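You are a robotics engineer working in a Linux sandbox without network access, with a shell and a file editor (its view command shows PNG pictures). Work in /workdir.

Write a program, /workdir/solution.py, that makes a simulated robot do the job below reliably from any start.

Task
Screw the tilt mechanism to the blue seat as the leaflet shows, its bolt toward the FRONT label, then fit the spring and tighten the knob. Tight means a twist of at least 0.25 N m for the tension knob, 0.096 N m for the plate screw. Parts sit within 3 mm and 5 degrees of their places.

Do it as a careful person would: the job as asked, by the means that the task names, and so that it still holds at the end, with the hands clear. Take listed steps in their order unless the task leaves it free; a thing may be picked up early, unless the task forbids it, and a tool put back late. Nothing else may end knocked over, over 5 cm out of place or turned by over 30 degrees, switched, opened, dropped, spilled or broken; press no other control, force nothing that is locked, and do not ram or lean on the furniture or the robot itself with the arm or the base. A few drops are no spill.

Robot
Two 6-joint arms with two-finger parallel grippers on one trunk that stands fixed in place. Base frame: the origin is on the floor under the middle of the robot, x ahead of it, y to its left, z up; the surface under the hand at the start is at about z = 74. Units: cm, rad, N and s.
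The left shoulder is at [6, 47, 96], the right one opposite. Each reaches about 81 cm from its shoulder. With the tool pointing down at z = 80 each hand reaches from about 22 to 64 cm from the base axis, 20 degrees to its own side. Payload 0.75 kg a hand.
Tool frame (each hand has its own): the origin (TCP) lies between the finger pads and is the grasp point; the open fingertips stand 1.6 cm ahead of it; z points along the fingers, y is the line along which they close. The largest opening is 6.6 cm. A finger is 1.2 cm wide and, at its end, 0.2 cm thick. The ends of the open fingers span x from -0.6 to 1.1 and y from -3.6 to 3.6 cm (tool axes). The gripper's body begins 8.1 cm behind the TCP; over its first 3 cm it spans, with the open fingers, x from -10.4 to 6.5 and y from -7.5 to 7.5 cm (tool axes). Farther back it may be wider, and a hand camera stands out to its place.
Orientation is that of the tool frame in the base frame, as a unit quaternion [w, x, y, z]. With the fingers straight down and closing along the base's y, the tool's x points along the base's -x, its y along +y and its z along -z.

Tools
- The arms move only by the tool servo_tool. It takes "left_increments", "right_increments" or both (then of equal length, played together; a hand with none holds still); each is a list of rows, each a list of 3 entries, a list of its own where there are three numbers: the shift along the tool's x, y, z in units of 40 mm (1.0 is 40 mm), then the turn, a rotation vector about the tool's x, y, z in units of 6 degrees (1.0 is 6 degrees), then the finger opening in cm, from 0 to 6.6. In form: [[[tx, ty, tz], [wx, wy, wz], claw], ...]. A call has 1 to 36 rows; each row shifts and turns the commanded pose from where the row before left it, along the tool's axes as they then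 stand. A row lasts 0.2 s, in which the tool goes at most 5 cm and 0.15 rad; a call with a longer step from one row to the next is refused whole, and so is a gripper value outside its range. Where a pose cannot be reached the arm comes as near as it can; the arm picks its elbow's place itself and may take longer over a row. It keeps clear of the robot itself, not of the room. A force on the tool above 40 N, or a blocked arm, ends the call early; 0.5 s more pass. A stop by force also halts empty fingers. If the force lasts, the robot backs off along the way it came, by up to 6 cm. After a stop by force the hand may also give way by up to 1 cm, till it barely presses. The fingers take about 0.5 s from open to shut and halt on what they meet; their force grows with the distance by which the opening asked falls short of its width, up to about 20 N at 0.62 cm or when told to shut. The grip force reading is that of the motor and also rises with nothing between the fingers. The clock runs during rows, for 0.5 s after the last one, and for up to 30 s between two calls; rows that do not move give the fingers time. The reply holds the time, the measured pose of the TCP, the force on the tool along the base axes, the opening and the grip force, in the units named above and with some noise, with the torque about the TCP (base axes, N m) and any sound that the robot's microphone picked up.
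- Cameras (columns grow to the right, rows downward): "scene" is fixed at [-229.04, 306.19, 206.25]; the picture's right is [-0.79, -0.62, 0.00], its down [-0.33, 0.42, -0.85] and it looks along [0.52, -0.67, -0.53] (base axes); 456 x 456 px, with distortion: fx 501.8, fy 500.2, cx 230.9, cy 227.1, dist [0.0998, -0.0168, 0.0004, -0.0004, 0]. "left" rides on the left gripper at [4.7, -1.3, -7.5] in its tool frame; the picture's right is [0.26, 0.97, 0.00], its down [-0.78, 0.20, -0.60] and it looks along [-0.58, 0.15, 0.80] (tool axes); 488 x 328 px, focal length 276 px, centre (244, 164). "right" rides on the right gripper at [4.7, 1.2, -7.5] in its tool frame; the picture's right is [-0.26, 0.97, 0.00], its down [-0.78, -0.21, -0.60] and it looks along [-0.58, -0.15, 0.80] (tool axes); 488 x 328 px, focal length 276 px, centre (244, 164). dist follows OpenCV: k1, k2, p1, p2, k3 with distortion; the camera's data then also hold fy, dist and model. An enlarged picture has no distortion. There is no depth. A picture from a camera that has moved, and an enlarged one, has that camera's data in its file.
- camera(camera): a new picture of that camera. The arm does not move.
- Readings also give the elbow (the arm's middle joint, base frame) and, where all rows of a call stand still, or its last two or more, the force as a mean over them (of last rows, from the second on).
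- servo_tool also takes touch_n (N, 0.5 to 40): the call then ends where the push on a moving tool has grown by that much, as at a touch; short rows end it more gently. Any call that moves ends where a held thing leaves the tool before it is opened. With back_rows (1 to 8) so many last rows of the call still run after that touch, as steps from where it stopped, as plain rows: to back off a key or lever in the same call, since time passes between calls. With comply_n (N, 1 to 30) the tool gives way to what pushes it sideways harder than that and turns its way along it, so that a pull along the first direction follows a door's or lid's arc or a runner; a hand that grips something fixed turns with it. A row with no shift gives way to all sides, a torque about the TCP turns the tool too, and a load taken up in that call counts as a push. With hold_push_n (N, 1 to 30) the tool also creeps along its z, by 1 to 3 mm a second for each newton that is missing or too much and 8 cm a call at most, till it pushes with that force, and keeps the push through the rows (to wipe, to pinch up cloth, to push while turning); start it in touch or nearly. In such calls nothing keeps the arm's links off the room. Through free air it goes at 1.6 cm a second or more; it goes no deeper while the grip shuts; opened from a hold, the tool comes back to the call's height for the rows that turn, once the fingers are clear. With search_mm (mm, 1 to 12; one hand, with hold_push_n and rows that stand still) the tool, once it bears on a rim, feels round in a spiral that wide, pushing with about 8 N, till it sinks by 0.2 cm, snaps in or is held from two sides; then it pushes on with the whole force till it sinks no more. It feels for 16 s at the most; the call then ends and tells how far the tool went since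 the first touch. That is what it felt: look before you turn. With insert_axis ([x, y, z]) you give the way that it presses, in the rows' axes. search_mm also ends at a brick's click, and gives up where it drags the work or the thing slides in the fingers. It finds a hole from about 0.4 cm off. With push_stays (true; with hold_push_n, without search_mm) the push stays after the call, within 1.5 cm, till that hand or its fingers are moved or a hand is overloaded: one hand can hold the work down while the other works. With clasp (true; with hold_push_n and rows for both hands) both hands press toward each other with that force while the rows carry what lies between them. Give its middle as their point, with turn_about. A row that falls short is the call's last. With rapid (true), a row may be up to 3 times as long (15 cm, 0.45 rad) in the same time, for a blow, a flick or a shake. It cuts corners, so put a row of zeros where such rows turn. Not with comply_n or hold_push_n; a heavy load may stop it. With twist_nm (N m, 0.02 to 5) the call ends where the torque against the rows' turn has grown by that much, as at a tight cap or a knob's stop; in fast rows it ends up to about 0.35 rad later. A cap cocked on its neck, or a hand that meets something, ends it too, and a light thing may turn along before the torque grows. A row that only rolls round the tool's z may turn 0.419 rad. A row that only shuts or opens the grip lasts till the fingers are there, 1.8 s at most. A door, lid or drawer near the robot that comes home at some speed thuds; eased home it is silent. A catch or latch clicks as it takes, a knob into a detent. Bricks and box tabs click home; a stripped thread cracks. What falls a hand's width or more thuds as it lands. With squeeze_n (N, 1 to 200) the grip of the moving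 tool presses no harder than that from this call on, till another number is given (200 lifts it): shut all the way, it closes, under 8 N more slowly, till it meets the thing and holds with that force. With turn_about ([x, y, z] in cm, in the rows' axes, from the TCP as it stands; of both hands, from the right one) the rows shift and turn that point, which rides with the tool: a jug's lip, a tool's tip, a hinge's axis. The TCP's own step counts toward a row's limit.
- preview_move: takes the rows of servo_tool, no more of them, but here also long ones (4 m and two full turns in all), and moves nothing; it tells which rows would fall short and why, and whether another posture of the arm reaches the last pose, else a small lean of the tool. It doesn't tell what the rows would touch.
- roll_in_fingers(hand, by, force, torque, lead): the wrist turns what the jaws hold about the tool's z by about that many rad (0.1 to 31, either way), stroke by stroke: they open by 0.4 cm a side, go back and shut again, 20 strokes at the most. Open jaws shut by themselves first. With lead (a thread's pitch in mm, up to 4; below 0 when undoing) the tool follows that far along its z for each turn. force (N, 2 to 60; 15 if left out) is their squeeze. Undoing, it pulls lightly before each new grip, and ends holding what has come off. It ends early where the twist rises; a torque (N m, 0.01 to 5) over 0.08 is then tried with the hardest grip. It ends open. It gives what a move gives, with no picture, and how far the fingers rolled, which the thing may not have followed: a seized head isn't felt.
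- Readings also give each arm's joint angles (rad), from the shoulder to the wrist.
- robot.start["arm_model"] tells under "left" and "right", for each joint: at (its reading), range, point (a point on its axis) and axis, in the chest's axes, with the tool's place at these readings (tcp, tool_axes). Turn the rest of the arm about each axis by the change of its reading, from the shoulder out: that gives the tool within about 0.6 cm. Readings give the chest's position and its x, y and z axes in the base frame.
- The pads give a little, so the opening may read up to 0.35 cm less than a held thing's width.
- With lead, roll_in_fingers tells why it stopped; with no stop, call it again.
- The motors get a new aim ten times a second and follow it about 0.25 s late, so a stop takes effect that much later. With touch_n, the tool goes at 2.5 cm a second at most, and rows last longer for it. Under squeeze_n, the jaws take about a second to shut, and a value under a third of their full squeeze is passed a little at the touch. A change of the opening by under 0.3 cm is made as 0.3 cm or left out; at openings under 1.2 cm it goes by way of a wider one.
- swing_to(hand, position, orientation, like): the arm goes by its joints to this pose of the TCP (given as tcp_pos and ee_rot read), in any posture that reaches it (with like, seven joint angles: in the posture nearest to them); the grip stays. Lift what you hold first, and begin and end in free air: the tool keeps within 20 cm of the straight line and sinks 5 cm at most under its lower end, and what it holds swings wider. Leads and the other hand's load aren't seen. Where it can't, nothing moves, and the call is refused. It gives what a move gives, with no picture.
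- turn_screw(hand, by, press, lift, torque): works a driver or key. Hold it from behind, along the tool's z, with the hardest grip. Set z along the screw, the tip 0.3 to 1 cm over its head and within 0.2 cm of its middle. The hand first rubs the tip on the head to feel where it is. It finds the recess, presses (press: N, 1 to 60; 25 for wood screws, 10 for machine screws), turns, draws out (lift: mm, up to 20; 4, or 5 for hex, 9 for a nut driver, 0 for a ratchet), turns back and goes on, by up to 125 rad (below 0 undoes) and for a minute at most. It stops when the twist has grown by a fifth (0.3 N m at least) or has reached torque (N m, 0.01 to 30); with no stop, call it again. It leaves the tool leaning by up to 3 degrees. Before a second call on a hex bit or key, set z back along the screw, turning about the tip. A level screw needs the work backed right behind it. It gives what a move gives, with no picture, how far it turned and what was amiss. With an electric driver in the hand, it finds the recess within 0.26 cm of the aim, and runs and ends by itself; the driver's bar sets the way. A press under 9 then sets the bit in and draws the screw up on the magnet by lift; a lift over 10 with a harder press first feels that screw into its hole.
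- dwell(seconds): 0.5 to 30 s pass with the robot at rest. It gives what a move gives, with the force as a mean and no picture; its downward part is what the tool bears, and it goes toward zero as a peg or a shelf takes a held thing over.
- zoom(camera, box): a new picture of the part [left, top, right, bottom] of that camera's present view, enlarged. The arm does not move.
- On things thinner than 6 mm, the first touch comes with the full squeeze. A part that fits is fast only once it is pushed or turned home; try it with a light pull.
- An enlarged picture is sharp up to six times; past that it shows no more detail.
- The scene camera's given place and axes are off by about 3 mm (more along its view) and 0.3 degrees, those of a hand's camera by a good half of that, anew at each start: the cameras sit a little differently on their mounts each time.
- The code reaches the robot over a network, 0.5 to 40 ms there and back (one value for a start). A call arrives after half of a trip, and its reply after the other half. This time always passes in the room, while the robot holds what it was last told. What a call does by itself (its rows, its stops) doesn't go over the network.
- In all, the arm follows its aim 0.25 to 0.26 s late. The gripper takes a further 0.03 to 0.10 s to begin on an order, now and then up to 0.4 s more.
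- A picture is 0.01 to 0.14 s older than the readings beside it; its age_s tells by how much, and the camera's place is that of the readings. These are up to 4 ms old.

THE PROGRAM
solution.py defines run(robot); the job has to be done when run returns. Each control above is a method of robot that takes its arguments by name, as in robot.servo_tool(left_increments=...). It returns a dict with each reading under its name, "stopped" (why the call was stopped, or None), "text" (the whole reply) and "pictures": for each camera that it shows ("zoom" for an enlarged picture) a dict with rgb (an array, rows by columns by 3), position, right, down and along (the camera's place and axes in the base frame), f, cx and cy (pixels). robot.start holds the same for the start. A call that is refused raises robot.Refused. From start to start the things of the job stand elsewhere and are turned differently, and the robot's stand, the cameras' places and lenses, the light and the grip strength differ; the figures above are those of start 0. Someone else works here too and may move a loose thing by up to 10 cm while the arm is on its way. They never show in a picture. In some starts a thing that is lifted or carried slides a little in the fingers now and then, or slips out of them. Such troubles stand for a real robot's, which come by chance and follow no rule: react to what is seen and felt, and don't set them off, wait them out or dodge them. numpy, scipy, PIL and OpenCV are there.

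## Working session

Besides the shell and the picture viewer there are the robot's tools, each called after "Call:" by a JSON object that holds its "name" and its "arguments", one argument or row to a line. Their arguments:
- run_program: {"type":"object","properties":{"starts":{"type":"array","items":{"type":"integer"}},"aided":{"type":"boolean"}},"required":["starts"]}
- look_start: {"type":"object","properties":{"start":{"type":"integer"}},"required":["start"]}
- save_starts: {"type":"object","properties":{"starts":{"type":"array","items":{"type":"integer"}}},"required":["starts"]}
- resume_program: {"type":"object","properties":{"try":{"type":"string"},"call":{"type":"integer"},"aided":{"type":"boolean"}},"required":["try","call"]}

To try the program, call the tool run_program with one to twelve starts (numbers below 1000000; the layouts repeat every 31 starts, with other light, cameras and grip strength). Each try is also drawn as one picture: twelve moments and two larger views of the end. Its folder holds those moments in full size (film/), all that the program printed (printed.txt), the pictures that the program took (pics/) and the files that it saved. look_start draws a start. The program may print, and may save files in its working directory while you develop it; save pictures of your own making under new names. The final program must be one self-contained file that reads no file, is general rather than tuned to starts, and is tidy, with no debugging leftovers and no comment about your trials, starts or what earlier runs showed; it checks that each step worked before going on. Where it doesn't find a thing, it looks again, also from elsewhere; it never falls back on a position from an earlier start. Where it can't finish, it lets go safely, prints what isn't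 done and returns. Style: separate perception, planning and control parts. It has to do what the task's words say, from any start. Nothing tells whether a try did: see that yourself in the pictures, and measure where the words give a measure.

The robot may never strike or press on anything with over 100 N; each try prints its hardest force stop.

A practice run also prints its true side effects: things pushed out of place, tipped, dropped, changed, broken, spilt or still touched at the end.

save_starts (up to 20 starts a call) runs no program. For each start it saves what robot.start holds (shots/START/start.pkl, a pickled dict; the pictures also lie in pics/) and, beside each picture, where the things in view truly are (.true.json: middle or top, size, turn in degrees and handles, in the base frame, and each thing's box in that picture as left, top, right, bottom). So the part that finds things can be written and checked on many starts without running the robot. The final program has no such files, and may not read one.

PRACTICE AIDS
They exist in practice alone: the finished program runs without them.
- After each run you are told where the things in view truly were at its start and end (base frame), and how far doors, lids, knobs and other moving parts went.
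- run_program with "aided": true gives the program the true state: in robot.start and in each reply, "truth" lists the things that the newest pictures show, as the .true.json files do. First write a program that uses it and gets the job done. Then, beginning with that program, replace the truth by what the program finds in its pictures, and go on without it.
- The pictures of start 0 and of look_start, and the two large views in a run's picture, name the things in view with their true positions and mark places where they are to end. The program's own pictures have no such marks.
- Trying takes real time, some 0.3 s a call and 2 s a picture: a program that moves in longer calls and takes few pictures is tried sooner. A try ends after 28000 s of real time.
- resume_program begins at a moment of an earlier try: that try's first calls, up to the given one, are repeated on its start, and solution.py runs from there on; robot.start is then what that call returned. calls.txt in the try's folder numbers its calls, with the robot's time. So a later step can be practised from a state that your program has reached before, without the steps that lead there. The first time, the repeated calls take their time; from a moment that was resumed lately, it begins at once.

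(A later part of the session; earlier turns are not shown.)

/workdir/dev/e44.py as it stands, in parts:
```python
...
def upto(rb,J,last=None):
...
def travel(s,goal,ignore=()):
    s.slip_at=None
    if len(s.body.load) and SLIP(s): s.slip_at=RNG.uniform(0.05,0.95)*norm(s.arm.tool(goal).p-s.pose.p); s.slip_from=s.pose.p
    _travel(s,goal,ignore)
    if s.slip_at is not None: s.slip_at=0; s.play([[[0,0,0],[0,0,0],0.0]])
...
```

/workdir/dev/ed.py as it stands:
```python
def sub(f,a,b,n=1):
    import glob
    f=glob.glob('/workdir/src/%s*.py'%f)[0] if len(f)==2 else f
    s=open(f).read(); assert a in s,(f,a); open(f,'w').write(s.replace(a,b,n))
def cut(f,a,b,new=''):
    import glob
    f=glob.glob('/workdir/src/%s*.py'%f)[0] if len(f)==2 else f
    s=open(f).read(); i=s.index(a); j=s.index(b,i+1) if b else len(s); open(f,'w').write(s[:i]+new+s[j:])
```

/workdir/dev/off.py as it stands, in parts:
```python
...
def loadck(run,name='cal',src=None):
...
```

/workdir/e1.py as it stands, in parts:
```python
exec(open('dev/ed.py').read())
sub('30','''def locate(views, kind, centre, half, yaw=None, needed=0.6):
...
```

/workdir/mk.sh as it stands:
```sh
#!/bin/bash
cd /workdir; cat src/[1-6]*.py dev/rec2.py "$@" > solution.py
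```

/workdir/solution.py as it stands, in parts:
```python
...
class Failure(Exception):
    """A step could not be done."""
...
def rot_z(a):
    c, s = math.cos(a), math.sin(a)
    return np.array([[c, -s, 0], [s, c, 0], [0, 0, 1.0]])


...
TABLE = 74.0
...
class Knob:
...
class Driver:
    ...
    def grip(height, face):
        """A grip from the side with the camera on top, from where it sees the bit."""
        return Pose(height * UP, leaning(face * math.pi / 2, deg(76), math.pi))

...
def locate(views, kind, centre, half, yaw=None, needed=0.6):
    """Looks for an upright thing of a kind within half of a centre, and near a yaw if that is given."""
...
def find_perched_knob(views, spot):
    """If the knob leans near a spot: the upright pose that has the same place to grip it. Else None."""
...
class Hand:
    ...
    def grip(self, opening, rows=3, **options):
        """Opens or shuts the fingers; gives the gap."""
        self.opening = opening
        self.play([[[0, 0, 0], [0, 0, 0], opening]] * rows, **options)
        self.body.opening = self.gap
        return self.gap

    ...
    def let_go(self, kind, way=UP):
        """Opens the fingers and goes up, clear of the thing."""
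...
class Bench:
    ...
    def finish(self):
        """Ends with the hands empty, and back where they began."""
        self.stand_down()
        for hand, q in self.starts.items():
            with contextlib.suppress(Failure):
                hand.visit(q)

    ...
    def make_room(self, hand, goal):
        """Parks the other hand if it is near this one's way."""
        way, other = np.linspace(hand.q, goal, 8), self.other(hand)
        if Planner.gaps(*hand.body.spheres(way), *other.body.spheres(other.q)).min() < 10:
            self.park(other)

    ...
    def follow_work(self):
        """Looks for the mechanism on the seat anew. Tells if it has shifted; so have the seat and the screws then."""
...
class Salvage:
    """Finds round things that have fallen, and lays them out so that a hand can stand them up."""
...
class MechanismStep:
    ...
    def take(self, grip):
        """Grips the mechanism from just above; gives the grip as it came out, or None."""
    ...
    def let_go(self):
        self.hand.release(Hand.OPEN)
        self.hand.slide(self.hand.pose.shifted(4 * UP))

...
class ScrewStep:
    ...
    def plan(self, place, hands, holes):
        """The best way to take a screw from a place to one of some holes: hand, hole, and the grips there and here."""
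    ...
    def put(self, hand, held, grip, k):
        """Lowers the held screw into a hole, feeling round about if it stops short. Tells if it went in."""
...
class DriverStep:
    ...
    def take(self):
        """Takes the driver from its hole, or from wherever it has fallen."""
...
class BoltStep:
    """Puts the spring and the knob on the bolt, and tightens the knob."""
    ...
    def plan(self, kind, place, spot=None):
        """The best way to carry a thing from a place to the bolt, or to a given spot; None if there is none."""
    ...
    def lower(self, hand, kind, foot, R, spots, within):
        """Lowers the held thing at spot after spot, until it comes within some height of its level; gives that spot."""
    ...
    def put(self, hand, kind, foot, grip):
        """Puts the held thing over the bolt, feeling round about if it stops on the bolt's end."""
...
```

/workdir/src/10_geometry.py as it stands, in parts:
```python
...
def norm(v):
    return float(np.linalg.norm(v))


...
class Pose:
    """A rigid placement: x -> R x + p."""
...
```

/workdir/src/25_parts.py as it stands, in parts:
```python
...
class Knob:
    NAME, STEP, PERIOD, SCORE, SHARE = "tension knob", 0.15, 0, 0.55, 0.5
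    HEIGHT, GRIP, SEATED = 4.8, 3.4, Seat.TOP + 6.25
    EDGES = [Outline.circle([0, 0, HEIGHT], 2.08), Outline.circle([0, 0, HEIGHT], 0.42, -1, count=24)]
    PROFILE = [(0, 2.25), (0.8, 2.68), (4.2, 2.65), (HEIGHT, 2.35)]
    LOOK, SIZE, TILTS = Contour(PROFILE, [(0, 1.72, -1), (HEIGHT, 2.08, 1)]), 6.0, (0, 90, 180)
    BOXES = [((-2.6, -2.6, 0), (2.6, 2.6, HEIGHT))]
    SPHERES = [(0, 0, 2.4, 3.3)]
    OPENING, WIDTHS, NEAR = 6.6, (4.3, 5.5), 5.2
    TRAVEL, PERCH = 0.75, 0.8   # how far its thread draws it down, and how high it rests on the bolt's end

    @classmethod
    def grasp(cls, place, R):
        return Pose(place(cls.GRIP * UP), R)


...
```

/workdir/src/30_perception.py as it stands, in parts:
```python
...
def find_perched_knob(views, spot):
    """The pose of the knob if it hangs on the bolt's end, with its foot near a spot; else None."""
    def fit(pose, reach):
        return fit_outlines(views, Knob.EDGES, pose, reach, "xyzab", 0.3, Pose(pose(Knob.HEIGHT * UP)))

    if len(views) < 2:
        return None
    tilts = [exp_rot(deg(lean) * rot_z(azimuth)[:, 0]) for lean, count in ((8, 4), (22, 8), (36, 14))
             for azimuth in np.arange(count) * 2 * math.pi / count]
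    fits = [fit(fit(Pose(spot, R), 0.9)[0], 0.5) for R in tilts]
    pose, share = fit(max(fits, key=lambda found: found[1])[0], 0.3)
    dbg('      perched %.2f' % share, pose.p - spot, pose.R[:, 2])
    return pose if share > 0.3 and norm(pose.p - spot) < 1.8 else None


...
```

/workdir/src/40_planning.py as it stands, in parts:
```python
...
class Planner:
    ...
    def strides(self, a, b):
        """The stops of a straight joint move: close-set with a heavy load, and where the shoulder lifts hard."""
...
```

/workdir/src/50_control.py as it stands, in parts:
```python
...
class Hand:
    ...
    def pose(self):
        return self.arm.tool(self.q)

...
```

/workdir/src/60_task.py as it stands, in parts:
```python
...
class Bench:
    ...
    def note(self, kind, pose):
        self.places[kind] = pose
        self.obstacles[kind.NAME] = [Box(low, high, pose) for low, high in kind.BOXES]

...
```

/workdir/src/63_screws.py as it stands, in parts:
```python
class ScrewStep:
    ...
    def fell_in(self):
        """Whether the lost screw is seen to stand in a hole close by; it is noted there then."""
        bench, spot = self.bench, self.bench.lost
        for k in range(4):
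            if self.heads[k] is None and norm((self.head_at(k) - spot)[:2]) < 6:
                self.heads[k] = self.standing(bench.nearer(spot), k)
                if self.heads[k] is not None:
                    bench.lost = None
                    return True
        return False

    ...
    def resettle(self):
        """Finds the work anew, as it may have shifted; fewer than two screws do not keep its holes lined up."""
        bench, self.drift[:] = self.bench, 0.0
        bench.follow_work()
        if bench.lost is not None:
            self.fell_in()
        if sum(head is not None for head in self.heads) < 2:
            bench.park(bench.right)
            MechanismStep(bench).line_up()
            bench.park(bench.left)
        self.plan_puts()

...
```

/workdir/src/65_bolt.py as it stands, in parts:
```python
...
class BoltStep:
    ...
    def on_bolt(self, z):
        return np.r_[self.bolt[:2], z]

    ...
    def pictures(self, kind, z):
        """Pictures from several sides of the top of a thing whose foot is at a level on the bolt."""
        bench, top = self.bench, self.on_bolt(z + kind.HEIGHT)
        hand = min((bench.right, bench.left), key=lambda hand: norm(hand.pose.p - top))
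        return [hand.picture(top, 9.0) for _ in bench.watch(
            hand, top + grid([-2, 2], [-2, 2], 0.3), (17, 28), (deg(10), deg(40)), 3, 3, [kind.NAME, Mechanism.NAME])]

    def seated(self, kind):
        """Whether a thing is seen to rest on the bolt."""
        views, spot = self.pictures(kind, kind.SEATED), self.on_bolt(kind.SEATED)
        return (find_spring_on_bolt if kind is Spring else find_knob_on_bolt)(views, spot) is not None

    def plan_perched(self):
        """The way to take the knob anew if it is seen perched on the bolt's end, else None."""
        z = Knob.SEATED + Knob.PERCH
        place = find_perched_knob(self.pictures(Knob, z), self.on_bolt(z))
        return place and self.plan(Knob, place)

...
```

```bash
cd /workdir; cat > e2.py <<'E'
exec(open('dev/ed.py').read())
sub('30','share > 0.3 and norm(pose.p - spot) < 1.8','share > 0.18 and norm(pose.p - spot) < 1.2')
sub('25','TRAVEL, PERCH = 0.75, 0.8 ','TRAVEL, PERCH = 0.75, 0.55 ')
sub('25',"and how high it rests on the bolt's end","and how high it hangs on the bolt's end")
cut('65','''    def seated(self, kind):''','''    def plan_perched''','''    def seated(self, kind):
        """Whether a thing is seen to rest on the bolt, where it is noted for now."""
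        spot, finder = self.on_bolt(kind.SEATED), find_spring_on_bolt if kind is Spring else find_knob_on_bolt
        self.bench.note(kind, Pose(spot))
        return finder(self.pictures(kind, kind.SEATED), spot) is not None

''')
sub('65','''                    bench.lost = None
                    return bench.note(kind, Pose(self.on_bolt(kind.SEATED)))
''','''                    bench.lost = None
                    return
''')
E
python e2.py; cat src/61_salvage.py; cat dev/e44.py | head -40
```

```text
class Salvage:
    """Finds round things that have fallen, and lays them out so that a hand can stand them up."""

    def __init__(self, bench):
        self.bench = bench
        self.views = []   # the pictures of the spot that was examined last

    def levels(self, point, half):
        """The point on each level of the ground round about it."""
        spread = np.linspace(-half, half, 5)
        levels = {round(self.bench.ground(point + offset)[2], 2) for offset in grid(spread, spread).reshape(-1, 3)}
        return [np.r_[point[:2], level] for level in sorted(levels)]

    def examine(self, hand, kind, spot):
        """Looks closely at a point of the ground from several sides; gives the thing's pose if it lies there."""
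        middle = spot + 0.3 * kind.SIZE * UP
        points = middle + grid([-0.5, 0.5], [-0.5, 0.5]) * kind.SIZE
        self.views, distance = [], np.array([17, 27]) + max(0.0, 1.5 * kind.SIZE - 9)
        for slant in np.radians([(8, 32), (30, 55)]):
            if len(self.views) < 2:
                self.views += [hand.picture(middle, 2.6 * kind.SIZE)
                               for _ in self.bench.watch(hand, points, distance, slant, 3, 4, [kind.NAME])]
        score, pose = fit_fallen(self.views, kind, self.levels(spot, 1.0)) if len(self.views) > 1 else (0.0, None)
        dbg('examine', kind.NAME, spot, round(score, 2), pose and (pose.p, pose.R[:, 2]))
        return pose if score >= kind.LOOK.sure else None

    def find(self, kind, spot, known=()):
        """Searches ever wider squares round a spot, the likeliest places first; known are those of like things."""
        bench, tried, span = self.bench, list(known), 9 + kind.SIZE
        hand, spots = bench.nearer(spot), []
        bench.park(bench.other(hand))
        bench.obstacles[kind.NAME] = [bench.obstacles[name][0].raised(kind.SIZE - 1.5) for name in ("table", "seat")]

        def away(point, others, share):
            return all(norm((point - other)[:2]) > share * kind.SIZE for other in others)

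        def examined(least, count):
            for score, place in sorted(spots, key=lambda found: -found[0]):
                if count and score > least and away(place, tried, 0.6):
                    dbg('likely', round(score, 2), place)
                    tried.append(place)
                    count, pose = count - 1, self.examine(hand, kind, place)
                    if pose is not None and away(pose(middle_of(kind)), known, 0.4):
                        (low, _), (high, r) = np.min(kind.PROFILE, axis=0), np.max(kind.PROFILE, axis=0)
                        bench.obstacles[kind.NAME] = [Box((-r, -r, low), (r, r, high), pose)]
                        return pose
            return None

        for half in (5, 12, 20, 28):
            count = math.ceil(half / (0.35 * span))
            spread = (np.arange(count) - (count - 1) / 2) * 2 * half / count
            tiles = np.array([bench.ground(point) + 0.5 * UP for point in spot + grid(spread, spread).reshape(-1, 3)])
            looks = np.zeros(len(tiles), int)
            for _ in bench.watch(hand, tiles, (22, 32), (0, deg(35)), 3, 2 * count + 1, [kind.NAME]):
                for k in np.flatnonzero(hand.planner.in_sight(hand.q, tiles, [kind.NAME]) & (looks < 3)):
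                    looks[k] += 1
                    view = hand.picture(tiles[k], 0.7 * span + 2 * kind.SIZE)
                    spots += [(score - norm((place - spot)[:2]) / 150, place)
                              for score, place in self.likely(view, kind, tiles[k], 0.6 * span)]
                if pose := examined(0.52, 2):
                    return pose
            if pose := examined(0.0, 4):
                return pose
        raise Failure(f"the {kind.NAME} that fell was not found")

    def likely(self, view, kind, centre, half):
        """The points of the ground at which a picture shows something like the thing, with their scores."""
        spots, levels = [], self.levels(centre, half)
        for level in (b for a, b in zip([np.zeros(3)] + levels, levels) if b[2] > a[2] + 0.5):
            for score, pose in spot_fallen(view, kind, level, half):
                spot = np.r_[pose(middle_of(kind))[:2], level[2]]
                if any(abs(other[2] - level[2]) < 0.5 for other in self.levels(spot, 0.8)):
                    spots.append((score, spot))
        return spots

    def pinches(self, hand, kind, place):
        """Any ways to get the fingers round a fallen thing, the best first: those that close across it."""
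        found, (length, width) = [], (np.ptp(kind.PROFILE, axis=0)[0], 2 * np.max(kind.PROFILE, axis=0)[1])
        for azimuth, lean, roll in itertools.product(range(0, 360, 30), (8, 30, 45, 57), (0, 180)):
            R = leaning(math.atan2(place.R[1, 2], place.R[0, 2]) + deg(azimuth), deg(lean), deg(roll))
            askew = abs(R[:, 1] @ place.R[:, 2])
            if length * askew + width * (1 - askew) < Hand.OPEN or askew < 0.6:
                opening = min(Hand.OPEN, kind.OPENING + 0.5 * kind.SIZE * askew)
                pose = kind.grasp(place, R) if askew < 0.1 else Pose(place(middle_of(kind)) - 1.2 * R[:, 2], R)
                found += [grip._replace(cost=grip.cost + 3 * askew)
                          for grip in hand.planner.reaches(kind, place, pose, opening, kind.NEAR + 2.5, True)]
        return sorted(found, key=lambda grip: grip.cost)

    def free_spots(self, kind, place):
        """Free points of the ground, far from the table's edges: near a place, on the seat or to the left of it."""
        bench, point, away = self.bench, place(middle_of(kind)), min(2.2 * kind.SIZE, 13)
        own = np.r_[point[:2], min(bench.ground(point)[2], TABLE if point[2] < Seat.TOP else math.inf)]
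        spots = [own] + [own + away * rot_z(deg(angle))[:, 0] for angle in (0, 45, -45, 90, -90, 135, -135)]
        spots += [*bench.seat(Seat.FREE), np.r_[bench.seat.p[:2] + [-10, 31], TABLE]]
        boxes, safe = bench.right.planner.boxes([kind.NAME]), Box((-17, -50, -9), (20, 50, 9), Pose(bench.seat.p))
        return [spot for spot in spots
                if safe.distance(spot) < 0 and len(self.levels(spot, 0.6 * kind.SIZE)) == 1
                and abs(bench.ground(spot)[2] - spot[2]) < 0.1
                and min(box.distance(spot + 2.5 * UP) for box in boxes) > 2.1]

    def lay_out(self, kind, place, usable):
        """Moves a fallen thing to a free spot where it lies so that usable holds for its pose; gives that spot."""
        bench, spheres, boxes = self.bench, np.array(kind.SPHERES), self.bench.right.planner.boxes([kind.NAME])
        takes = sorted(((hand, grip) for hand in (bench.right, bench.left) for grip in self.pinches(hand, kind, place)),
                       key=lambda take: take[1].cost)
        tilts = min(math.acos(max(-1.0, place.R[2, 2])), deg(110)), deg(max(kind.TILTS[:2]))
        for spot, turn in itertools.product(self.free_spots(kind, place), (180, 140, 220, 90, 270, 0)):
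            frame = Pose(spot, rot_z(bench.nearer(spot).arm.bearing(spot) + deg(turn)))
            target, lying = (frame @ resting(kind.PROFILE, tilt) for tilt in tilts)
            if any((box.distance(target(spheres[:, :3])) < spheres[:, 3] - 1.0).any() for box in boxes):
                continue
            options = []
            for hand, take in takes:
                if len(options) < 4:
                    planner, held = hand.planner, place.inverse() @ take.pose
                    spin = math.atan2(-target.R[2, 1], -target.R[2, 0]) - math.atan2(held.R[1, 2], held.R[0, 2])
                    pose = target @ Pose(R=rot_z(spin)) @ held
                    options += [(planner.cost(take, put), hand, take, put)
                                for put in planner.reaches(kind, target, pose, take.opening, kind.NEAR + 2.5, False)]
            if options and usable(lying):
                _, hand, take, put = min(options, key=lambda option: option[0])
                dbg('lay out', hand.name, spot, turn, take.cost, take.pose.R[:, 2], put.pose.R[:, 2])
                bench.make_room(hand, take.before)
                held = hand.pick_up(kind, place, take)
                return place(middle_of(kind)) if held is None else self.set_down(hand, kind, held, target, put)
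        raise Failure(f"the {kind.NAME} that fell is out of reach")

    def set_down(self, hand, kind, held, place, grip):
        """Puts the held thing down at a place and lets go; gives where its middle is then."""
        goal = Pose(place.p - grip.pose.R @ held.p, grip.pose.R)
        self.bench.make_room(hand, grip.before)
        hand.travel(grip.before)
        hand.step(goal.shifted(1.0 * UP))
        hand.approach(goal.shifted(0.7 * UP), tries=2)
        hand.advance(goal)
        hand.let_go(kind)
        return place(middle_of(kind))
def stages(rb,J):
    B=J.__dict__.setdefault('B',BoltStep(J)); S=J.__dict__.setdefault('S',ScrewStep(J)); D=J.__dict__.setdefault('D',DriverStep(J))
    return (('cal',lambda:print(J.calibrate().round(2),J.seat.p)),('mech',MechanismStep(J).run),('right',J.survey_tools),('screws',S.run),('driver',lambda:(J.__dict__.get('again') and S.run(),J.__dict__.update(again=1)),D.run),('spring',lambda:B.fit(Spring)),('knob',lambda:B.fit(Knob)),('tight',B.tighten))
def upto(rb,J,last=None):
    import builtins
    done=J.__dict__.setdefault('done',[])
    for name,*fs in stages(rb,J):
        if name not in done:
            for k in range(3):
                try:
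                    for f in fs: f()
                    break
                except Exception as e:
                    print('STEPFAIL',traceback.format_exc()); builtins.print(name,repr(e)[:200]); J.stand_down()
            else: return
            done.append(name); ckpt(rb,J,name)
        if name==last: return
def body(rb,J):
    upto(rb,J); J.finish()
def run(robot): guarded(robot,body)
# emulated slips: SLIP(hand) tells whether this carry is to be dropped
SLIP=lambda hand: False
RNG=np.random.default_rng(1)
_travel,_play=Hand.travel,Hand.play
def travel(s,goal,ignore=()):
    s.slip_at=None
    if len(s.body.load) and SLIP(s): s.slip_at=RNG.uniform(0.05,0.95)*norm(s.arm.tool(goal).p-s.pose.p); s.slip_from=s.pose.p
    _travel(s,goal,ignore)
    if s.slip_at is not None: s.slip_at=0; s.play([[[0,0,0],[0,0,0],0.0]])
def play(s,rows,**o):
    if getattr(s,'slip_at',None) is None: return _play(s,rows,**o)
    P=s.pose
    for n,r in enumerate(rows):
        P=P@Pose(np.array(r[0])*4,exp_rot(np.array(r[1])*deg(6)))
        if norm(P.p-s.slip_from)>=s.slip_at:
            s.slip_at=None; g=max(s.gap+0.35,1.25); z=[[0,0,0],[0,0,0],g]
            _play(s,rows[:n]+[[r[0],r[1],g] for r in (rows[n:]+[z]*3)[:3]]+[z]*2); s.command=s.q; s.grip(0.0); s.rest(1.0)
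            print('SLIPPED at',s.pose.p.round(1),s.gap,[(t['name'][:12],t['centre'],t.get('tilt')) for t in truth(s.link.reading,'') if norm((t['centre']-s.pose.p)[:2])<12 and 'seat' not in t['name'] and 'mech' not in t['name']])
            raise Dropped('emulated')
    return _play(s,rows,**o)
```

```bash
cd /workdir; cat > e3.py <<'E'
exec(open('dev/ed.py').read())
sub('63','''        bench, self.drift[:] = self.bench, 0.0
        bench.follow_work()
        if bench.lost is not None:
            self.fell_in()
''','''        bench, self.drift[:] = self.bench, 0.0
        if any(head is not None for head in self.heads):
            bench.follow_work()
        if bench.lost is not None:
            self.fell_in()
''')
E
python e3.py; cat dev/e44.py - > dev/e54.py <<'E'
def body(rb,J):
    import builtins
    H=int(abs(rb.start['left_tcp_pos'][0]*100+rb.start['right_tcp_pos'][1]*100+rb.start['right_force'][0]*10)+0.5)
    mode=H%2; builtins.print('mode',mode); print('MODE',mode); R=np.random.default_rng(H); N={'knob':0,'find':0}
    bput,sfind=BoltStep.put,Salvage.find
    def bput2(s,hand,kind,foot,grip):
        if kind is Knob and mode and not N['knob']:
            N['knob']=1; s.bench.make_room(hand,grip.before); hand.travel(grip.before)
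            s.lower(hand,kind,foot,grip.pose.R,[s.bolt+0.55*rot_z(R.uniform(0,6.3))[:,0]],1.3); print('EMU perch'); return hand.let_go(kind)
        return bput(s,hand,kind,foot,grip)
    def find2(s,*a,**k):
        if N['find']: raise Failure('no second long search in this trial')
        try: return sfind(s,*a,**k)
        except Failure: N['find']=1; raise
    BoltStep.put,Salvage.find=bput2,find2
    upto(rb,J); J.finish()
E
./mk.sh dev/e54.py; python -m pyflakes solution.py 2>/dev/null | head; python -c "import ast;ast.parse(open('solution.py').read())"; cat > t102.py <<'E'
exec(open('dev/off.py').read())
import re,time
run='runs/111_start157'
J,V,L=loadck(run,'spring'); 
J.link.reading=[L[i][2] for i in range(1110,1126) if 'left_tcp_pos' in L[i][2] and L[i][0] not in('camera','zoom')][-1]; del L
B=J.B; ids=[i for i in V if i<=1125][-3:]
p=find_perched_knob([V[i] for i in ids],B.on_bolt(Knob.SEATED+Knob.PERCH))
t=time.time(); c=B.plan(Knob,p); print(time.time()-t,c.cost,c.hand.name,c.take.style,c.take.pose.R[:,2],c.put.pose.R[:,2])
print(J.left.planner.strides(np.array([1.04,1.11,0.28,0.11,0.75,2.06]),np.array([0.66,0.6,0.75,0.08,1.09,1.35])))
print(J.left.planner.strides(np.array([0.66,0.6,0.75,0.08,1.09,1.35]),np.array([1.04,1.11,0.28,0.11,0.75,2.06])))
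print(J.left.planner.strides(np.array([0.66,0.6,0.75,0.08,1.09,1.35]),np.array([0.66,0.6,0.75,0.08,1.09,1.35])))
J,V,L=loadck('runs/111_start160','right'); views=[V[i] for i in V if 217<i<236]
c=np.array([J.seat.p[0] + 1, -29.0, TABLE]); print(locate(views,ToolBlock,c,27,test=holds_driver), locate(views,ScrewBlock,c,27).p)
E
python t102.py
```

```text
      perched 0.25 [-0.016 -0.041 -0.025] [0.366 0.438 0.821]
1.3068525791168213 1.7947757356798408 left (27, 0) [ 0.045 -0.267 -0.963] [ 0.355 -0.283 -0.891]
[[1.011 1.071 0.316 0.108 0.776 2.005]
 [0.982 1.032 0.352 0.105 0.802 1.951]
 [0.952 0.992 0.388 0.103 0.828 1.896]
 [0.923 0.953 0.425 0.101 0.855 1.842]
 [0.66  0.6   0.75  0.08  1.09  1.35 ]]
[[1.04 1.11 0.28 0.11 0.75 2.06]]
[[0.66 0.6  0.75 0.08 1.09 1.35]]
None [ 28.736 -22.58   74.   ]
```

Call:
{"name": "run_program", "arguments": {
  "starts": [188,189,191,194,205,211,215,218,196,199,203,209]
}}

```text
start 188: the program ran to its end; ended at 1806 s after 1393 calls; force stops 0; side effects: none; picture: runs/112_start188/film.png
truly, at the start (base frame, cm): blue typist seat middle [52.2, 5.0, 76.9], turned 93.0 degrees; tilt mechanism middle [53.1, 44.4, 78.9], turned -20.0 degrees; tension spring middle [49.4, -20.3, 76.0], turned -72.0 degrees; tension knob middle [43.7, -30.5, 76.4], turned -48.0 degrees; plate screw middle [34.0, -25.1, 76.2], turned -93.0 degrees; plate screw middle [33.8, -28.6, 76.2], turned -93.0 degrees; plate screw middle [33.6, -32.1, 76.2], turned -93.0 degrees; screw block middle [33.9, -26.8, 75.0], turned -93.0 degrees; electric cross screwdriver middle [63.5, -34.6, 89.9], turned -89.0 degrees; cross screwdriver middle [63.4, -26.3, 84.1], turned -89.0 degrees; way bar (green end pushed in: it drives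 in; red: o middle [63.0, -34.7, 84.8], slid to 0.5 (shut -0.5, open 0.5); electric cross screwdriver shaft middle [63.6, -34.6, 79.5], turned to 0.0 degrees (shut 0.0, open 360.0); tool block middle [63.5, -30.4, 77.5], turned -89.0 degrees
truly, at the end (base frame, cm): blue typist seat middle [52.1, 5.0, 76.9], turned 93.0 degrees; tilt mechanism middle [46.8, 4.8, 84.7], turned 93.0 degrees; tension knob middle [51.8, 10.6, 87.7], turned -156.0 degrees; plate screw middle [45.1, -5.8, 79.5], turned -167.0 degrees; plate screw middle [60.1, -5.1, 79.5], turned 47.0 degrees; screw block middle [33.6, -27.0, 75.0], turned -94.0 degrees; electric cross screwdriver middle [63.7, -34.6, 89.9], turned -102.0 degrees; cross screwdriver middle [63.5, -26.3, 84.1], turned -89.0 degrees; way bar (green end pushed in: it drives in; red: o middle [63.2, -34.5, 84.9], slid to 0.5 (shut -0.5, open 0.5); electric cross screwdriver shaft middle [63.6, -34.6, 79.5], turned to -18493.3 degrees (shut 0.0, open 360.0); tool block middle [63.5, -30.4, 77.5], turned -89.0 degrees
truly, parts that move: way bar (green end pushed in: it drives in; red: o slides from -5 (shut) to 5 (open) mm: 5 at the start, 5 to 5 on the way, 5 at the end; electric cross screwdriver shaft turns from 0 (shut) to 360 (open) degrees: 0 at the start, -18493.3 to 0 on the way, -18493.3 at the end
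mode 1

start 189: the program ran to its end; ended at 1650 s after 1257 calls; force stops 0; side effects: none; picture: runs/112_start189/film.png
truly, at the start (base frame, cm): blue typist seat middle [56.9, 4.7, 76.9], turned -90.0 degrees; tilt mechanism middle [55.3, 44.5, 78.9], turned 8.0 degrees; tension spring middle [57.0, -18.2, 76.0], turned -67.0 degrees; tension knob middle [61.0, -26.9, 76.4], turned -73.0 degrees; plate screw middle [44.1, -23.4, 76.2], turned -88.0 degrees; plate screw middle [44.3, -26.9, 76.2], turned -88.0 degrees; plate screw middle [44.4, -30.4, 76.2], turned -88.0 degrees; plate screw middle [44.5, -33.9, 76.2], turned -88.0 degrees; screw block middle [44.3, -28.6, 75.0], turned -88.0 degrees
truly, at the end (base frame, cm): blue typist seat middle [56.9, 4.7, 76.9], turned -90.0 degrees; tilt mechanism middle [62.2, 4.6, 84.7], turned -90.0 degrees; tension knob middle [56.9, -0.9, 87.7], turned -42.0 degrees; screw block middle [44.2, -28.9, 75.0], turned -88.0 degrees
truly, parts that move: way bar (green end pushed in: it drives in; red: o slides from -5 (shut) to 5 (open) mm: 5 at the start, 5 to 5 on the way, 5 at the end; electric cross screwdriver shaft turns from 0 (shut) to 360 (open) degrees: 0 at the start, -9550.3 to 0 on the way, -9550.3 at the end
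mode 0

start 191: the program ran to its end; ended at 1464 s after 1064 calls; force stops 0; side effects: none; picture: runs/112_start191/film.png
truly, at the start (base frame, cm): blue typist seat middle [46.4, 5.0, 76.9], turned -91.0 degrees; tilt mechanism middle [47.5, 38.5, 78.9], turned -96.0 degrees; tension spring middle [47.2, -16.9, 76.0], turned 78.0 degrees; tension knob middle [35.9, -35.6, 76.4], turned -99.0 degrees; electric cross screwdriver middle [56.7, -32.3, 89.9], turned -98.0 degrees; cross screwdriver middle [58.0, -24.0, 84.1], turned -98.0 degrees; way bar (green end pushed in: it drives in; red: o middle [56.2, -32.2, 84.8], slid to 0.5 (shut -0.5, open 0.5); tool block middle [57.4, -28.1, 77.5], turned -98.0 degrees; leaflet middle [77.5, 5.0, 87.3], turned -90.0 degrees
truly, at the end (base frame, cm): blue typist seat middle [46.3, 5.0, 76.9], turned -91.0 degrees; tilt mechanism middle [51.6, 4.9, 84.7], turned -91.0 degrees; tension spring middle [46.1, -0.6, 85.9], turned 85.0 degrees; tension knob middle [46.2, -0.5, 87.7], turned 51.0 degrees; plate screw middle [38.6, -5.3, 79.5], turned -171.0 degrees; electric cross screwdriver middle [56.8, -32.1, 89.9], turned -105.0 degrees; cross screwdriver middle [58.0, -24.0, 84.1], turned -98.0 degrees; way bar (green end pushed in: it drives in; red: o middle [56.3, -32.1, 84.8], slid to 0.5 (shut -0.5, open 0.5); electric cross screwdriver shaft middle [56.8, -32.2, 79.5], turned to -9185.7 degrees (shut 0.0, open 360.0); tool block middle [57.4, -28.1, 77.5], turned -98.0 degrees; leaflet middle [77.5, 5.0, 87.3], turned -90.0 degrees
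truly, parts that move: way bar (green end pushed in: it drives in; red: o slides from -5 (shut) to 5 (open) mm: 5 at the start, 5 to 5 on the way, 5 at the end; electric cross screwdriver shaft turns from 0 (shut) to 360 (open) degrees: 0 at the start, -9185.7 to 0.5 on the way, -9185.7 at the end
mode 1

start 194: the program ran to its end; ended at 1778 s after 1355 calls; force stops 0; side effects: none; picture: runs/112_start194/film.png
truly, at the start (base frame, cm): blue typist seat middle [41.3, -1.5, 76.9], turned -93.0 degrees; tilt mechanism middle [46.1, 38.1, 78.9], turned -72.0 degrees; tension spring middle [37.7, -23.9, 76.0], turned -92.0 degrees; tension knob middle [37.1, -34.1, 76.4], turned 41.0 degrees; electric cross screwdriver middle [46.6, -41.3, 89.9], turned -93.0 degrees; way bar (green end pushed in: it drives in; red: o middle [46.1, -41.2, 84.8], slid to 0.5 (shut -0.5, open 0.5); cross screwdriver middle [47.0, -32.9, 84.1], turned -93.0 degrees; electric cross screwdriver shaft middle [46.6, -41.3, 79.5], turned to 0.0 degrees (shut 0.0, open 360.0); tool block middle [46.9, -37.0, 77.5], turned -93.0 degrees; screw block middle [26.6, -33.6, 75.0], turned -78.0 degrees; leaflet middle [77.0, 3.8, 87.3], turned -94.0 degrees
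truly, at the end (base frame, cm): blue typist seat middle [41.5, -1.3, 76.9], turned -93.0 degrees; tilt mechanism middle [46.9, -1.6, 84.7], turned -93.0 degrees; tension knob middle [41.3, -6.8, 87.7], turned 24.0 degrees; plate screw middle [49.6, 8.8, 79.5], turned 7.0 degrees; electric cross screwdriver middle [46.7, -41.4, 89.9], turned -106.0 degrees; way bar (green end pushed in: it drives in; red: o middle [46.2, -41.2, 84.9], slid to 0.5 (shut -0.5, open 0.5); cross screwdriver middle [47.0, -32.9, 84.1], turned -93.0 degrees; electric cross screwdriver shaft middle [46.5, -41.3, 79.5], turned to -16266.6 degrees (shut 0.0, open 360.0); tool block middle [46.7, -37.0, 77.5], turned -93.0 degrees; screw block middle [26.7, -33.9, 75.0], turned -78.0 degrees; leaflet middle [77.0, 3.8, 87.3], turned -94.0 degrees
truly, parts that move: way bar (green end pushed in: it drives in; red: o slides from -5 (shut) to 5 (open) mm: 5 at the start, 5 to 5 on the way, 5 at the end; electric cross screwdriver shaft turns from 0 (shut) to 360 (open) degrees: 0 at the start, -16266.6 to 0 on the way, -16266.6 at the end
mode 1

start 205: the program ran to its end; ended at 1746 s after 1365 calls; force stops 0; side effects: none; picture: runs/112_start205/film.png
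truly, at the start (base frame, cm): blue typist seat middle [57.7, 4.3, 76.9], turned -85.0 degrees; tilt mechanism middle [64.0, 40.2, 78.9], turned -82.0 degrees; tension spring middle [50.5, -25.8, 76.0], turned -64.0 degrees; tension knob middle [60.6, -25.3, 76.4], turned -128.0 degrees; plate screw middle [42.7, -26.6, 76.2], turned -83.0 degrees; plate screw middle [43.1, -30.1, 76.2], turned -83.0 degrees; plate screw middle [43.6, -33.5, 76.2], turned -83.0 degrees; plate screw middle [44.1, -37.0, 76.2], turned -83.0 degrees; screw block middle [43.4, -31.8, 75.0], turned -83.0 degrees; electric cross screwdriver middle [72.4, -33.2, 89.9], turned -115.0 degrees; way bar (green end pushed in: it drives in; red: o middle [72.0, -33.0, 84.8], slid to 0.5 (shut -0.5, open 0.5); cross screwdriver middle [76.0, -25.6, 84.1], turned -115.0 degrees; electric cross screwdriver shaft middle [72.5, -33.2, 79.5], turned to 0.0 degrees (shut 0.0, open 360.0); tool block middle [74.3, -29.4, 77.5], turned -115.0 degrees
truly, at the end (base frame, cm): blue typist seat middle [57.9, 4.5, 76.9], turned -85.0 degrees; tilt mechanism middle [63.2, 5.0, 84.7], turned -85.0 degrees; tension knob middle [58.4, -1.0, 87.7], turned -58.0 degrees; plate screw middle [51.4, -6.6, 79.5], turned -147.0 degrees; screw block middle [43.2, -31.8, 75.0], turned -83.0 degrees; electric cross screwdriver middle [72.4, -33.3, 89.9], turned -100.0 degrees; way bar (green end pushed in: it drives in; red: o middle [72.0, -33.2, 84.8], slid to 0.5 (shut -0.5, open 0.5); cross screwdriver middle [76.0, -25.6, 84.1], turned -115.0 degrees; electric cross screwdriver shaft middle [72.5, -33.3, 79.5], turned to -9171.0 degrees (shut 0.0, open 360.0); tool block middle [74.3, -29.4, 77.5], turned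 -115.0 degrees
truly, parts that move: way bar (green end pushed in: it drives in; red: o slides from -5 (shut) to 5 (open) mm: 5 at the start, 5 to 5 on the way, 5 at the end; electric cross screwdriver shaft turns from 0 (shut) to 360 (open) degrees: 0 at the start, -9171.1 to 0.5 on the way, -9171 at the end
mode 1

start 211: the program ran to its end; ended at 2391 s after 2018 calls; force stops 0; side effects: none; picture: runs/112_start211/film.png
truly, at the start (base frame, cm): blue typist seat middle [57.1, 0.2, 76.9], turned -90.0 degrees; tilt mechanism middle [57.8, 36.0, 78.9], turned -85.0 degrees; tension spring middle [34.2, -15.7, 76.0], turned -60.0 degrees; tension knob middle [48.7, -38.1, 76.4], turned 103.0 degrees; plate screw middle [34.6, -22.6, 76.2], turned -81.0 degrees; plate screw middle [35.1, -26.0, 76.2], turned -81.0 degrees; plate screw middle [35.7, -29.5, 76.2], turned -81.0 degrees; plate screw middle [36.3, -32.9, 76.2], turned -81.0 degrees; screw block middle [35.4, -27.7, 75.0], turned -81.0 degrees; electric cross screwdriver middle [60.7, -38.0, 89.9], turned -105.0 degrees; cross screwdriver middle [63.1, -30.0, 84.1], turned -105.0 degrees; way bar (green end pushed in: it drives in; red: o middle [60.3, -37.9, 84.8], slid to 0.5 (shut -0.5, open 0.5); tool block middle [62.0, -34.0, 77.5], turned -105.0 degrees
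truly, at the end (base frame, cm): blue typist seat middle [57.0, 0.1, 76.9], turned -90.0 degrees; tilt mechanism middle [62.3, 0.1, 84.7], turned -90.0 degrees; tension knob middle [57.0, -5.4, 87.7], turned -104.0 degrees; plate screw middle [64.4, -10.4, 79.5], turned 67.0 degrees; screw block middle [35.4, -27.9, 75.0], turned -81.0 degrees; electric cross screwdriver middle [61.0, -38.0, 89.9], turned -112.0 degrees; cross screwdriver middle [63.1, -30.0, 84.1], turned -106.0 degrees; way bar (green end pushed in: it drives in; red: o middle [60.5, -37.8, 84.9], slid to 0.5 (shut -0.5, open 0.5); electric cross screwdriver shaft middle [60.8, -38.0, 79.5], turned to -15659.2 degrees (shut 0.0, open 360.0); tool block middle [61.9, -34.0, 77.5], turned -106.0 degrees
truly, parts that move: way bar (green end pushed in: it drives in; red: o slides from -5 (shut) to 5 (open) mm: 5 at the start, 5 to 5 on the way, 5 at the end; electric cross screwdriver shaft turns from 0 (shut) to 360 (open) degrees: 0 at the start, -15659.3 to 0.4 on the way, -15659.2 at the end
mode 1
knob Failure('the tension knob that fell was not found')
knob Failure('the right hand cannot reach [59.1 -5.2 92.6] from where it is')

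start 215: the program ran to its end; ended at 1644 s after 1273 calls; force stops 0; side effects: none; picture: runs/112_start215/film.png
truly, at the start (base frame, cm): blue typist seat middle [57.8, 6.2, 76.9], turned -89.0 degrees; tilt mechanism middle [62.6, 42.6, 78.9], turned -94.0 degrees; tension spring middle [48.7, -24.7, 76.0], turned -83.0 degrees; tension knob middle [55.4, -28.6, 76.4], turned 82.0 degrees; plate screw middle [41.1, -25.5, 76.2], turned -101.0 degrees; plate screw middle [40.5, -29.0, 76.2], turned -101.0 degrees; plate screw middle [39.8, -32.4, 76.2], turned -101.0 degrees; plate screw middle [39.2, -35.8, 76.2], turned -101.0 degrees; screw block middle [40.1, -30.7, 75.0], turned -101.0 degrees; electric cross screwdriver middle [69.8, -29.7, 89.9], turned -112.0 degrees; way bar (green end pushed in: it drives in; red: o middle [69.3, -29.5, 84.8], slid to 0.5 (shut -0.5, open 0.5); cross screwdriver middle [73.0, -22.0, 84.1], turned -112.0 degrees; electric cross screwdriver shaft middle [69.8, -29.7, 79.5], turned to 0.0 degrees (shut 0.0, open 360.0)
truly, at the end (base frame, cm): blue typist seat middle [57.6, 6.0, 76.9], turned -89.0 degrees; tilt mechanism middle [63.0, 6.1, 84.7], turned -89.0 degrees; tension spring middle [57.7, 0.7, 85.9], turned -1.0 degrees; tension knob middle [57.7, 0.5, 87.7], turned 157.0 degrees; plate screw middle [65.3, -4.4, 79.5], turned -42.0 degrees; screw block middle [40.0, -30.7, 75.0], turned -102.0 degrees; electric cross screwdriver middle [70.1, -29.6, 89.9], turned -97.0 degrees; way bar (green end pushed in: it drives in; red: o middle [69.6, -29.6, 84.9], slid to 0.5 (shut -0.5, open 0.5); cross screwdriver middle [73.1, -22.0, 84.1], turned -112.0 degrees; electric cross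 screwdriver shaft middle [70.0, -29.7, 79.5], turned to -9209.3 degrees (shut 0.0, open 360.0)
truly, parts that move: way bar (green end pushed in: it drives in; red: o slides from -5 (shut) to 5 (open) mm: 5 at the start, 5 to 5 on the way, 5 at the end; electric cross screwdriver shaft turns from 0 (shut) to 360 (open) degrees: 0 at the start, -9209.4 to 0 on the way, -9209.3 at the end
mode 0

start 218: the program ran to its end; ended at 2152 s after 1724 calls; force stops 0; side effects: none; picture: runs/112_start218/film.png
truly, at the start (base frame, cm): blue typist seat middle [60.9, 6.4, 76.9], turned -92.0 degrees; tilt mechanism middle [54.2, 43.3, 78.9], turned -78.0 degrees; tension spring middle [52.6, -24.7, 76.0], turned -123.0 degrees; tension knob middle [51.4, -33.5, 76.4], turned -80.0 degrees; plate screw middle [41.3, -18.5, 76.2], turned -80.0 degrees; plate screw middle [41.9, -21.9, 76.2], turned -80.0 degrees; plate screw middle [42.5, -25.4, 76.2], turned -80.0 degrees; electric cross screwdriver middle [63.4, -35.2, 89.9], turned -79.0 degrees; cross screwdriver middle [61.9, -27.0, 84.1], turned -79.0 degrees; way bar (green end pushed in: it drives in; red: o middle [62.9, -35.3, 84.8], slid to 0.5 (shut -0.5, open 0.5); screw block middle [42.2, -23.6, 75.0], turned -80.0 degrees; electric cross screwdriver shaft middle [63.5, -35.2, 79.5], turned to 0.0 degrees (shut 0.0, open 360.0); tool block middle [62.7, -31.1, 77.5], turned -79.0 degrees
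truly, at the end (base frame, cm): blue typist seat middle [61.2, 6.7, 76.9], turned -92.0 degrees; tilt mechanism middle [66.5, 6.6, 84.7], turned -92.0 degrees; tension knob middle [61.0, 1.3, 87.7], turned 5.0 degrees; plate screw middle [68.3, -4.0, 79.5], turned 90.0 degrees; electric cross screwdriver middle [63.7, -35.2, 89.9], turned -65.0 degrees; cross screwdriver middle [61.9, -27.0, 84.1], turned -79.0 degrees; way bar (green end pushed in: it drives in; red: o middle [63.2, -35.4, 84.9], slid to 0.5 (shut -0.5, open 0.5); screw block middle [42.3, -23.8, 75.0], turned -80.0 degrees; electric cross screwdriver shaft middle [63.6, -35.2, 79.5], turned to -9086.3 degrees (shut 0.0, open 360.0); tool block middle [62.8, -31.1, 77.5], turned -79.0 degrees
truly, parts that move: way bar (green end pushed in: it drives in; red: o slides from -5 (shut) to 5 (open) mm: 5 at the start, 5 to 5 on the way, 5 at the end; electric cross screwdriver shaft turns from 0 (shut) to 360 (open) degrees: 0 at the start, -9086.4 to 0 on the way, -9086.3 at the end
mode 0

start 196: the program ran to its end; ended at 1427 s after 1018 calls; force stops 0; side effects: none; picture: runs/112_start196/film.png
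truly, at the start (base frame, cm): blue typist seat middle [52.8, 0.0, 76.9], turned -90.0 degrees; tilt mechanism middle [58.6, 37.8, 78.9], turned -89.0 degrees; tension spring middle [48.1, -24.0, 76.0], turned -89.0 degrees; tension knob middle [46.4, -35.4, 76.4], turned -99.0 degrees; plate screw middle [37.4, -22.9, 76.2], turned -103.0 degrees; plate screw middle [36.6, -26.3, 76.2], turned -103.0 degrees; plate screw middle [35.8, -29.7, 76.2], turned -103.0 degrees; plate screw middle [35.0, -33.1, 76.2], turned -103.0 degrees; electric cross screwdriver middle [57.8, -36.0, 89.9], turned -125.0 degrees; screw block middle [36.2, -28.0, 75.0], turned -103.0 degrees; way bar (green end pushed in: it drives in; red: o middle [57.4, -35.8, 84.8], slid to 0.5 (shut -0.5, open 0.5); cross screwdriver middle [62.6, -29.2, 84.1], turned -125.0 degrees; electric cross screwdriver shaft middle [57.8, -36.1, 79.5], turned to 0.0 degrees (shut 0.0, open 360.0); tool block middle [60.3, -32.6, 77.5], turned -125.0 degrees
truly, at the end (base frame, cm): blue typist seat middle [52.8, 0.0, 76.9], turned -90.0 degrees; tilt mechanism middle [58.1, -0.1, 84.7], turned -90.0 degrees; tension knob middle [52.8, -5.6, 87.7], turned 27.0 degrees; plate screw middle [45.2, -10.4, 79.5], turned -174.0 degrees; plate screw middle [60.4, 10.5, 79.5], turned -47.0 degrees; electric cross screwdriver middle [58.1, -36.0, 89.9], turned -111.0 degrees; screw block middle [36.0, -28.2, 75.0], turned -104.0 degrees; way bar (green end pushed in: it drives in; red: o middle [57.5, -35.9, 84.9], slid to 0.5 (shut -0.5, open 0.5); cross screwdriver middle [62.6, -29.2, 84.1], turned -125.0 degrees; electric cross screwdriver shaft middle [57.9, -36.1, 79.5], turned to -9093.4 degrees (shut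 0.0, open 360.0); tool block middle [60.3, -32.6, 77.5], turned -125.0 degrees
truly, parts that move: way bar (green end pushed in: it drives in; red: o slides from -5 (shut) to 5 (open) mm: 5 at the start, 5 to 5 on the way, 5 at the end; electric cross screwdriver shaft turns from 0 (shut) to 360 (open) degrees: 0 at the start, -9093.4 to 0 on the way, -9093.4 at the end
mode 1

start 199: the program ran to its end; ended at 1406 s after 1256 calls; force stops 0; side effects: none; picture: runs/112_start199/film.png
truly, at the start (base frame, cm): blue typist seat middle [52.8, 0.7, 76.9], turned -86.0 degrees; tilt mechanism middle [55.2, 38.2, 78.9], turned -101.0 degrees; tension spring middle [50.5, -31.0, 76.0], turned -112.0 degrees; tension knob middle [46.8, -38.8, 76.4], turned -57.0 degrees; electric cross screwdriver middle [65.4, -35.1, 89.9], turned -80.0 degrees; cross screwdriver middle [64.0, -26.8, 84.1], turned -80.0 degrees; screw block middle [37.0, -31.6, 75.0], turned -104.0 degrees; way bar (green end pushed in: it drives in; red: o middle [64.9, -35.1, 84.8], slid to 0.5 (shut -0.5, open 0.5); tool block middle [64.7, -30.9, 77.5], turned -80.0 degrees
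truly, at the end (base frame, cm): blue typist seat middle [51.9, -0.3, 76.9], turned -90.0 degrees; tilt mechanism middle [57.1, -0.3, 84.7], turned -90.0 degrees; tension spring middle [58.1, -4.6, 81.4], turned 95.0 degrees; tension knob middle [46.8, -38.8, 76.4], turned -57.0 degrees; plate screw middle [59.4, -10.8, 79.5], turned 25.0 degrees; electric cross screwdriver middle [65.0, -35.0, 89.9], turned -64.0 degrees; cross screwdriver middle [63.9, -26.9, 84.1], turned -81.0 degrees; screw block middle [36.9, -31.6, 75.0], turned -103.0 degrees; way bar (green end pushed in: it drives in; red: o middle [64.6, -35.3, 84.8], slid to 0.5 (shut -0.5, open 0.5); electric cross screwdriver shaft middle [65.2, -35.2, 79.5], turned to -9633.6 degrees (shut 0.0, open 360.0); tool block middle [64.6, -31.0, 77.5], turned -81.0 degrees
truly, parts that move: way bar (green end pushed in: it drives in; red: o slides from -5 (shut) to 5 (open) mm: 5 at the start, 5 to 5 on the way, 5 at the end; electric cross screwdriver shaft turns from 0 (shut) to 360 (open) degrees: 0 at the start, -9633.6 to 0 on the way, -9633.6 at the end
mode 1
driver Failure('a screw could not be driven home')
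spring Failure('the spring that fell is out of reach')
spring Failure('the spring that fell is out of reach')
spring Failure('the spring that fell is out of reach')

start 203: the program ran to its end; ended at 1859 s after 1418 calls; force stops 0; side effects: none; picture: runs/112_start203/film.png
truly, at the start (base frame, cm): blue typist seat middle [50.3, 4.7, 76.9], turned -85.0 degrees; tilt mechanism middle [45.1, 42.1, 78.9], turned -95.0 degrees; tension spring middle [46.4, -26.5, 76.0], turned -86.0 degrees; tension knob middle [47.3, -36.1, 76.4], turned -67.0 degrees; electric cross screwdriver middle [58.0, -34.4, 89.9], turned -102.0 degrees; way bar (green end pushed in: it drives in; red: o middle [57.6, -34.3, 84.8], slid to 0.5 (shut -0.5, open 0.5); cross screwdriver middle [59.9, -26.2, 84.1], turned -102.0 degrees; tool block middle [59.0, -30.2, 77.5], turned -102.0 degrees
truly, at the end (base frame, cm): blue typist seat middle [50.2, 4.7, 76.9], turned -85.0 degrees; tilt mechanism middle [55.4, 5.3, 84.7], turned -85.0 degrees; tension knob middle [50.7, -0.7, 87.7], turned 39.0 degrees; electric cross screwdriver middle [58.4, -34.2, 89.9], turned -108.0 degrees; way bar (green end pushed in: it drives in; red: o middle [57.8, -34.1, 84.9], slid to 0.5 (shut -0.5, open 0.5); cross screwdriver middle [59.9, -26.2, 84.1], turned -102.0 degrees; screw block middle [32.9, -30.3, 75.0], turned -101.0 degrees; electric cross screwdriver shaft middle [58.2, -34.4, 79.5], turned to -9547.4 degrees (shut 0.0, open 360.0); tool block middle [59.0, -30.2, 77.5], turned -102.0 degrees
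truly, parts that move: way bar (green end pushed in: it drives in; red: o slides from -5 (shut) to 5 (open) mm: 5 at the start, 5 to 5 on the way, 5 at the end; electric cross screwdriver shaft turns from 0 (shut) to 360 (open) degrees: 0 at the start, -9547.4 to 0 on the way, -9547.4 at the end
mode 1
knob Failure('the tension knob that fell was not found')

start 209: the program ran to its end; ended at 1419 s after 1007 calls; force stops 0; side effects: none; picture: runs/112_start209/film.png
truly, at the start (base frame, cm): blue typist seat middle [48.7, 3.2, 76.9], turned -90.0 degrees; tilt mechanism middle [54.5, 40.8, 78.9], turned -94.0 degrees; tension spring middle [41.7, -24.6, 76.0], turned -60.0 degrees; tension knob middle [42.3, -36.6, 76.4], turned 123.0 degrees; screw block middle [30.8, -26.0, 75.0], turned -101.0 degrees; cross screwdriver middle [63.4, -23.9, 84.1], turned -62.0 degrees; electric cross screwdriver middle [67.3, -31.3, 89.9], turned -62.0 degrees; way bar (green end pushed in: it drives in; red: o middle [66.9, -31.6, 84.8], slid to 0.5 (shut -0.5, open 0.5); tool block middle [65.3, -27.5, 77.5], turned -62.0 degrees; electric cross screwdriver shaft middle [67.3, -31.3, 79.5], turned to 0.0 degrees (shut 0.0, open 360.0)
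truly, at the end (base frame, cm): blue typist seat middle [48.6, 3.2, 76.9], turned -91.0 degrees; tilt mechanism middle [53.9, 3.2, 84.7], turned -91.0 degrees; tension knob middle [48.5, -2.3, 87.7], turned -154.0 degrees; plate screw middle [40.9, -7.1, 79.5], turned 178.0 degrees; screw block middle [30.6, -26.3, 75.0], turned -101.0 degrees; cross screwdriver middle [63.4, -23.9, 84.1], turned -62.0 degrees; electric cross screwdriver middle [67.3, -31.2, 89.9], turned -63.0 degrees; way bar (green end pushed in: it drives in; red: o middle [66.8, -31.5, 84.8], slid to 0.5 (shut -0.5, open 0.5); tool block middle [65.3, -27.6, 77.5], turned -62.0 degrees; electric cross screwdriver shaft middle [67.3, -31.3, 79.5], turned to -9101.3 degrees (shut 0.0, open 360.0)
truly, parts that move: way bar (green end pushed in: it drives in; red: o slides from -5 (shut) to 5 (open) mm: 5 at the start, 5 to 5 on the way, 5 at the end; electric cross screwdriver shaft turns from 0 (shut) to 360 (open) degrees: 0 at the start, -9101.4 to 0.4 on the way, -9101.3 at the end
mode 1
```

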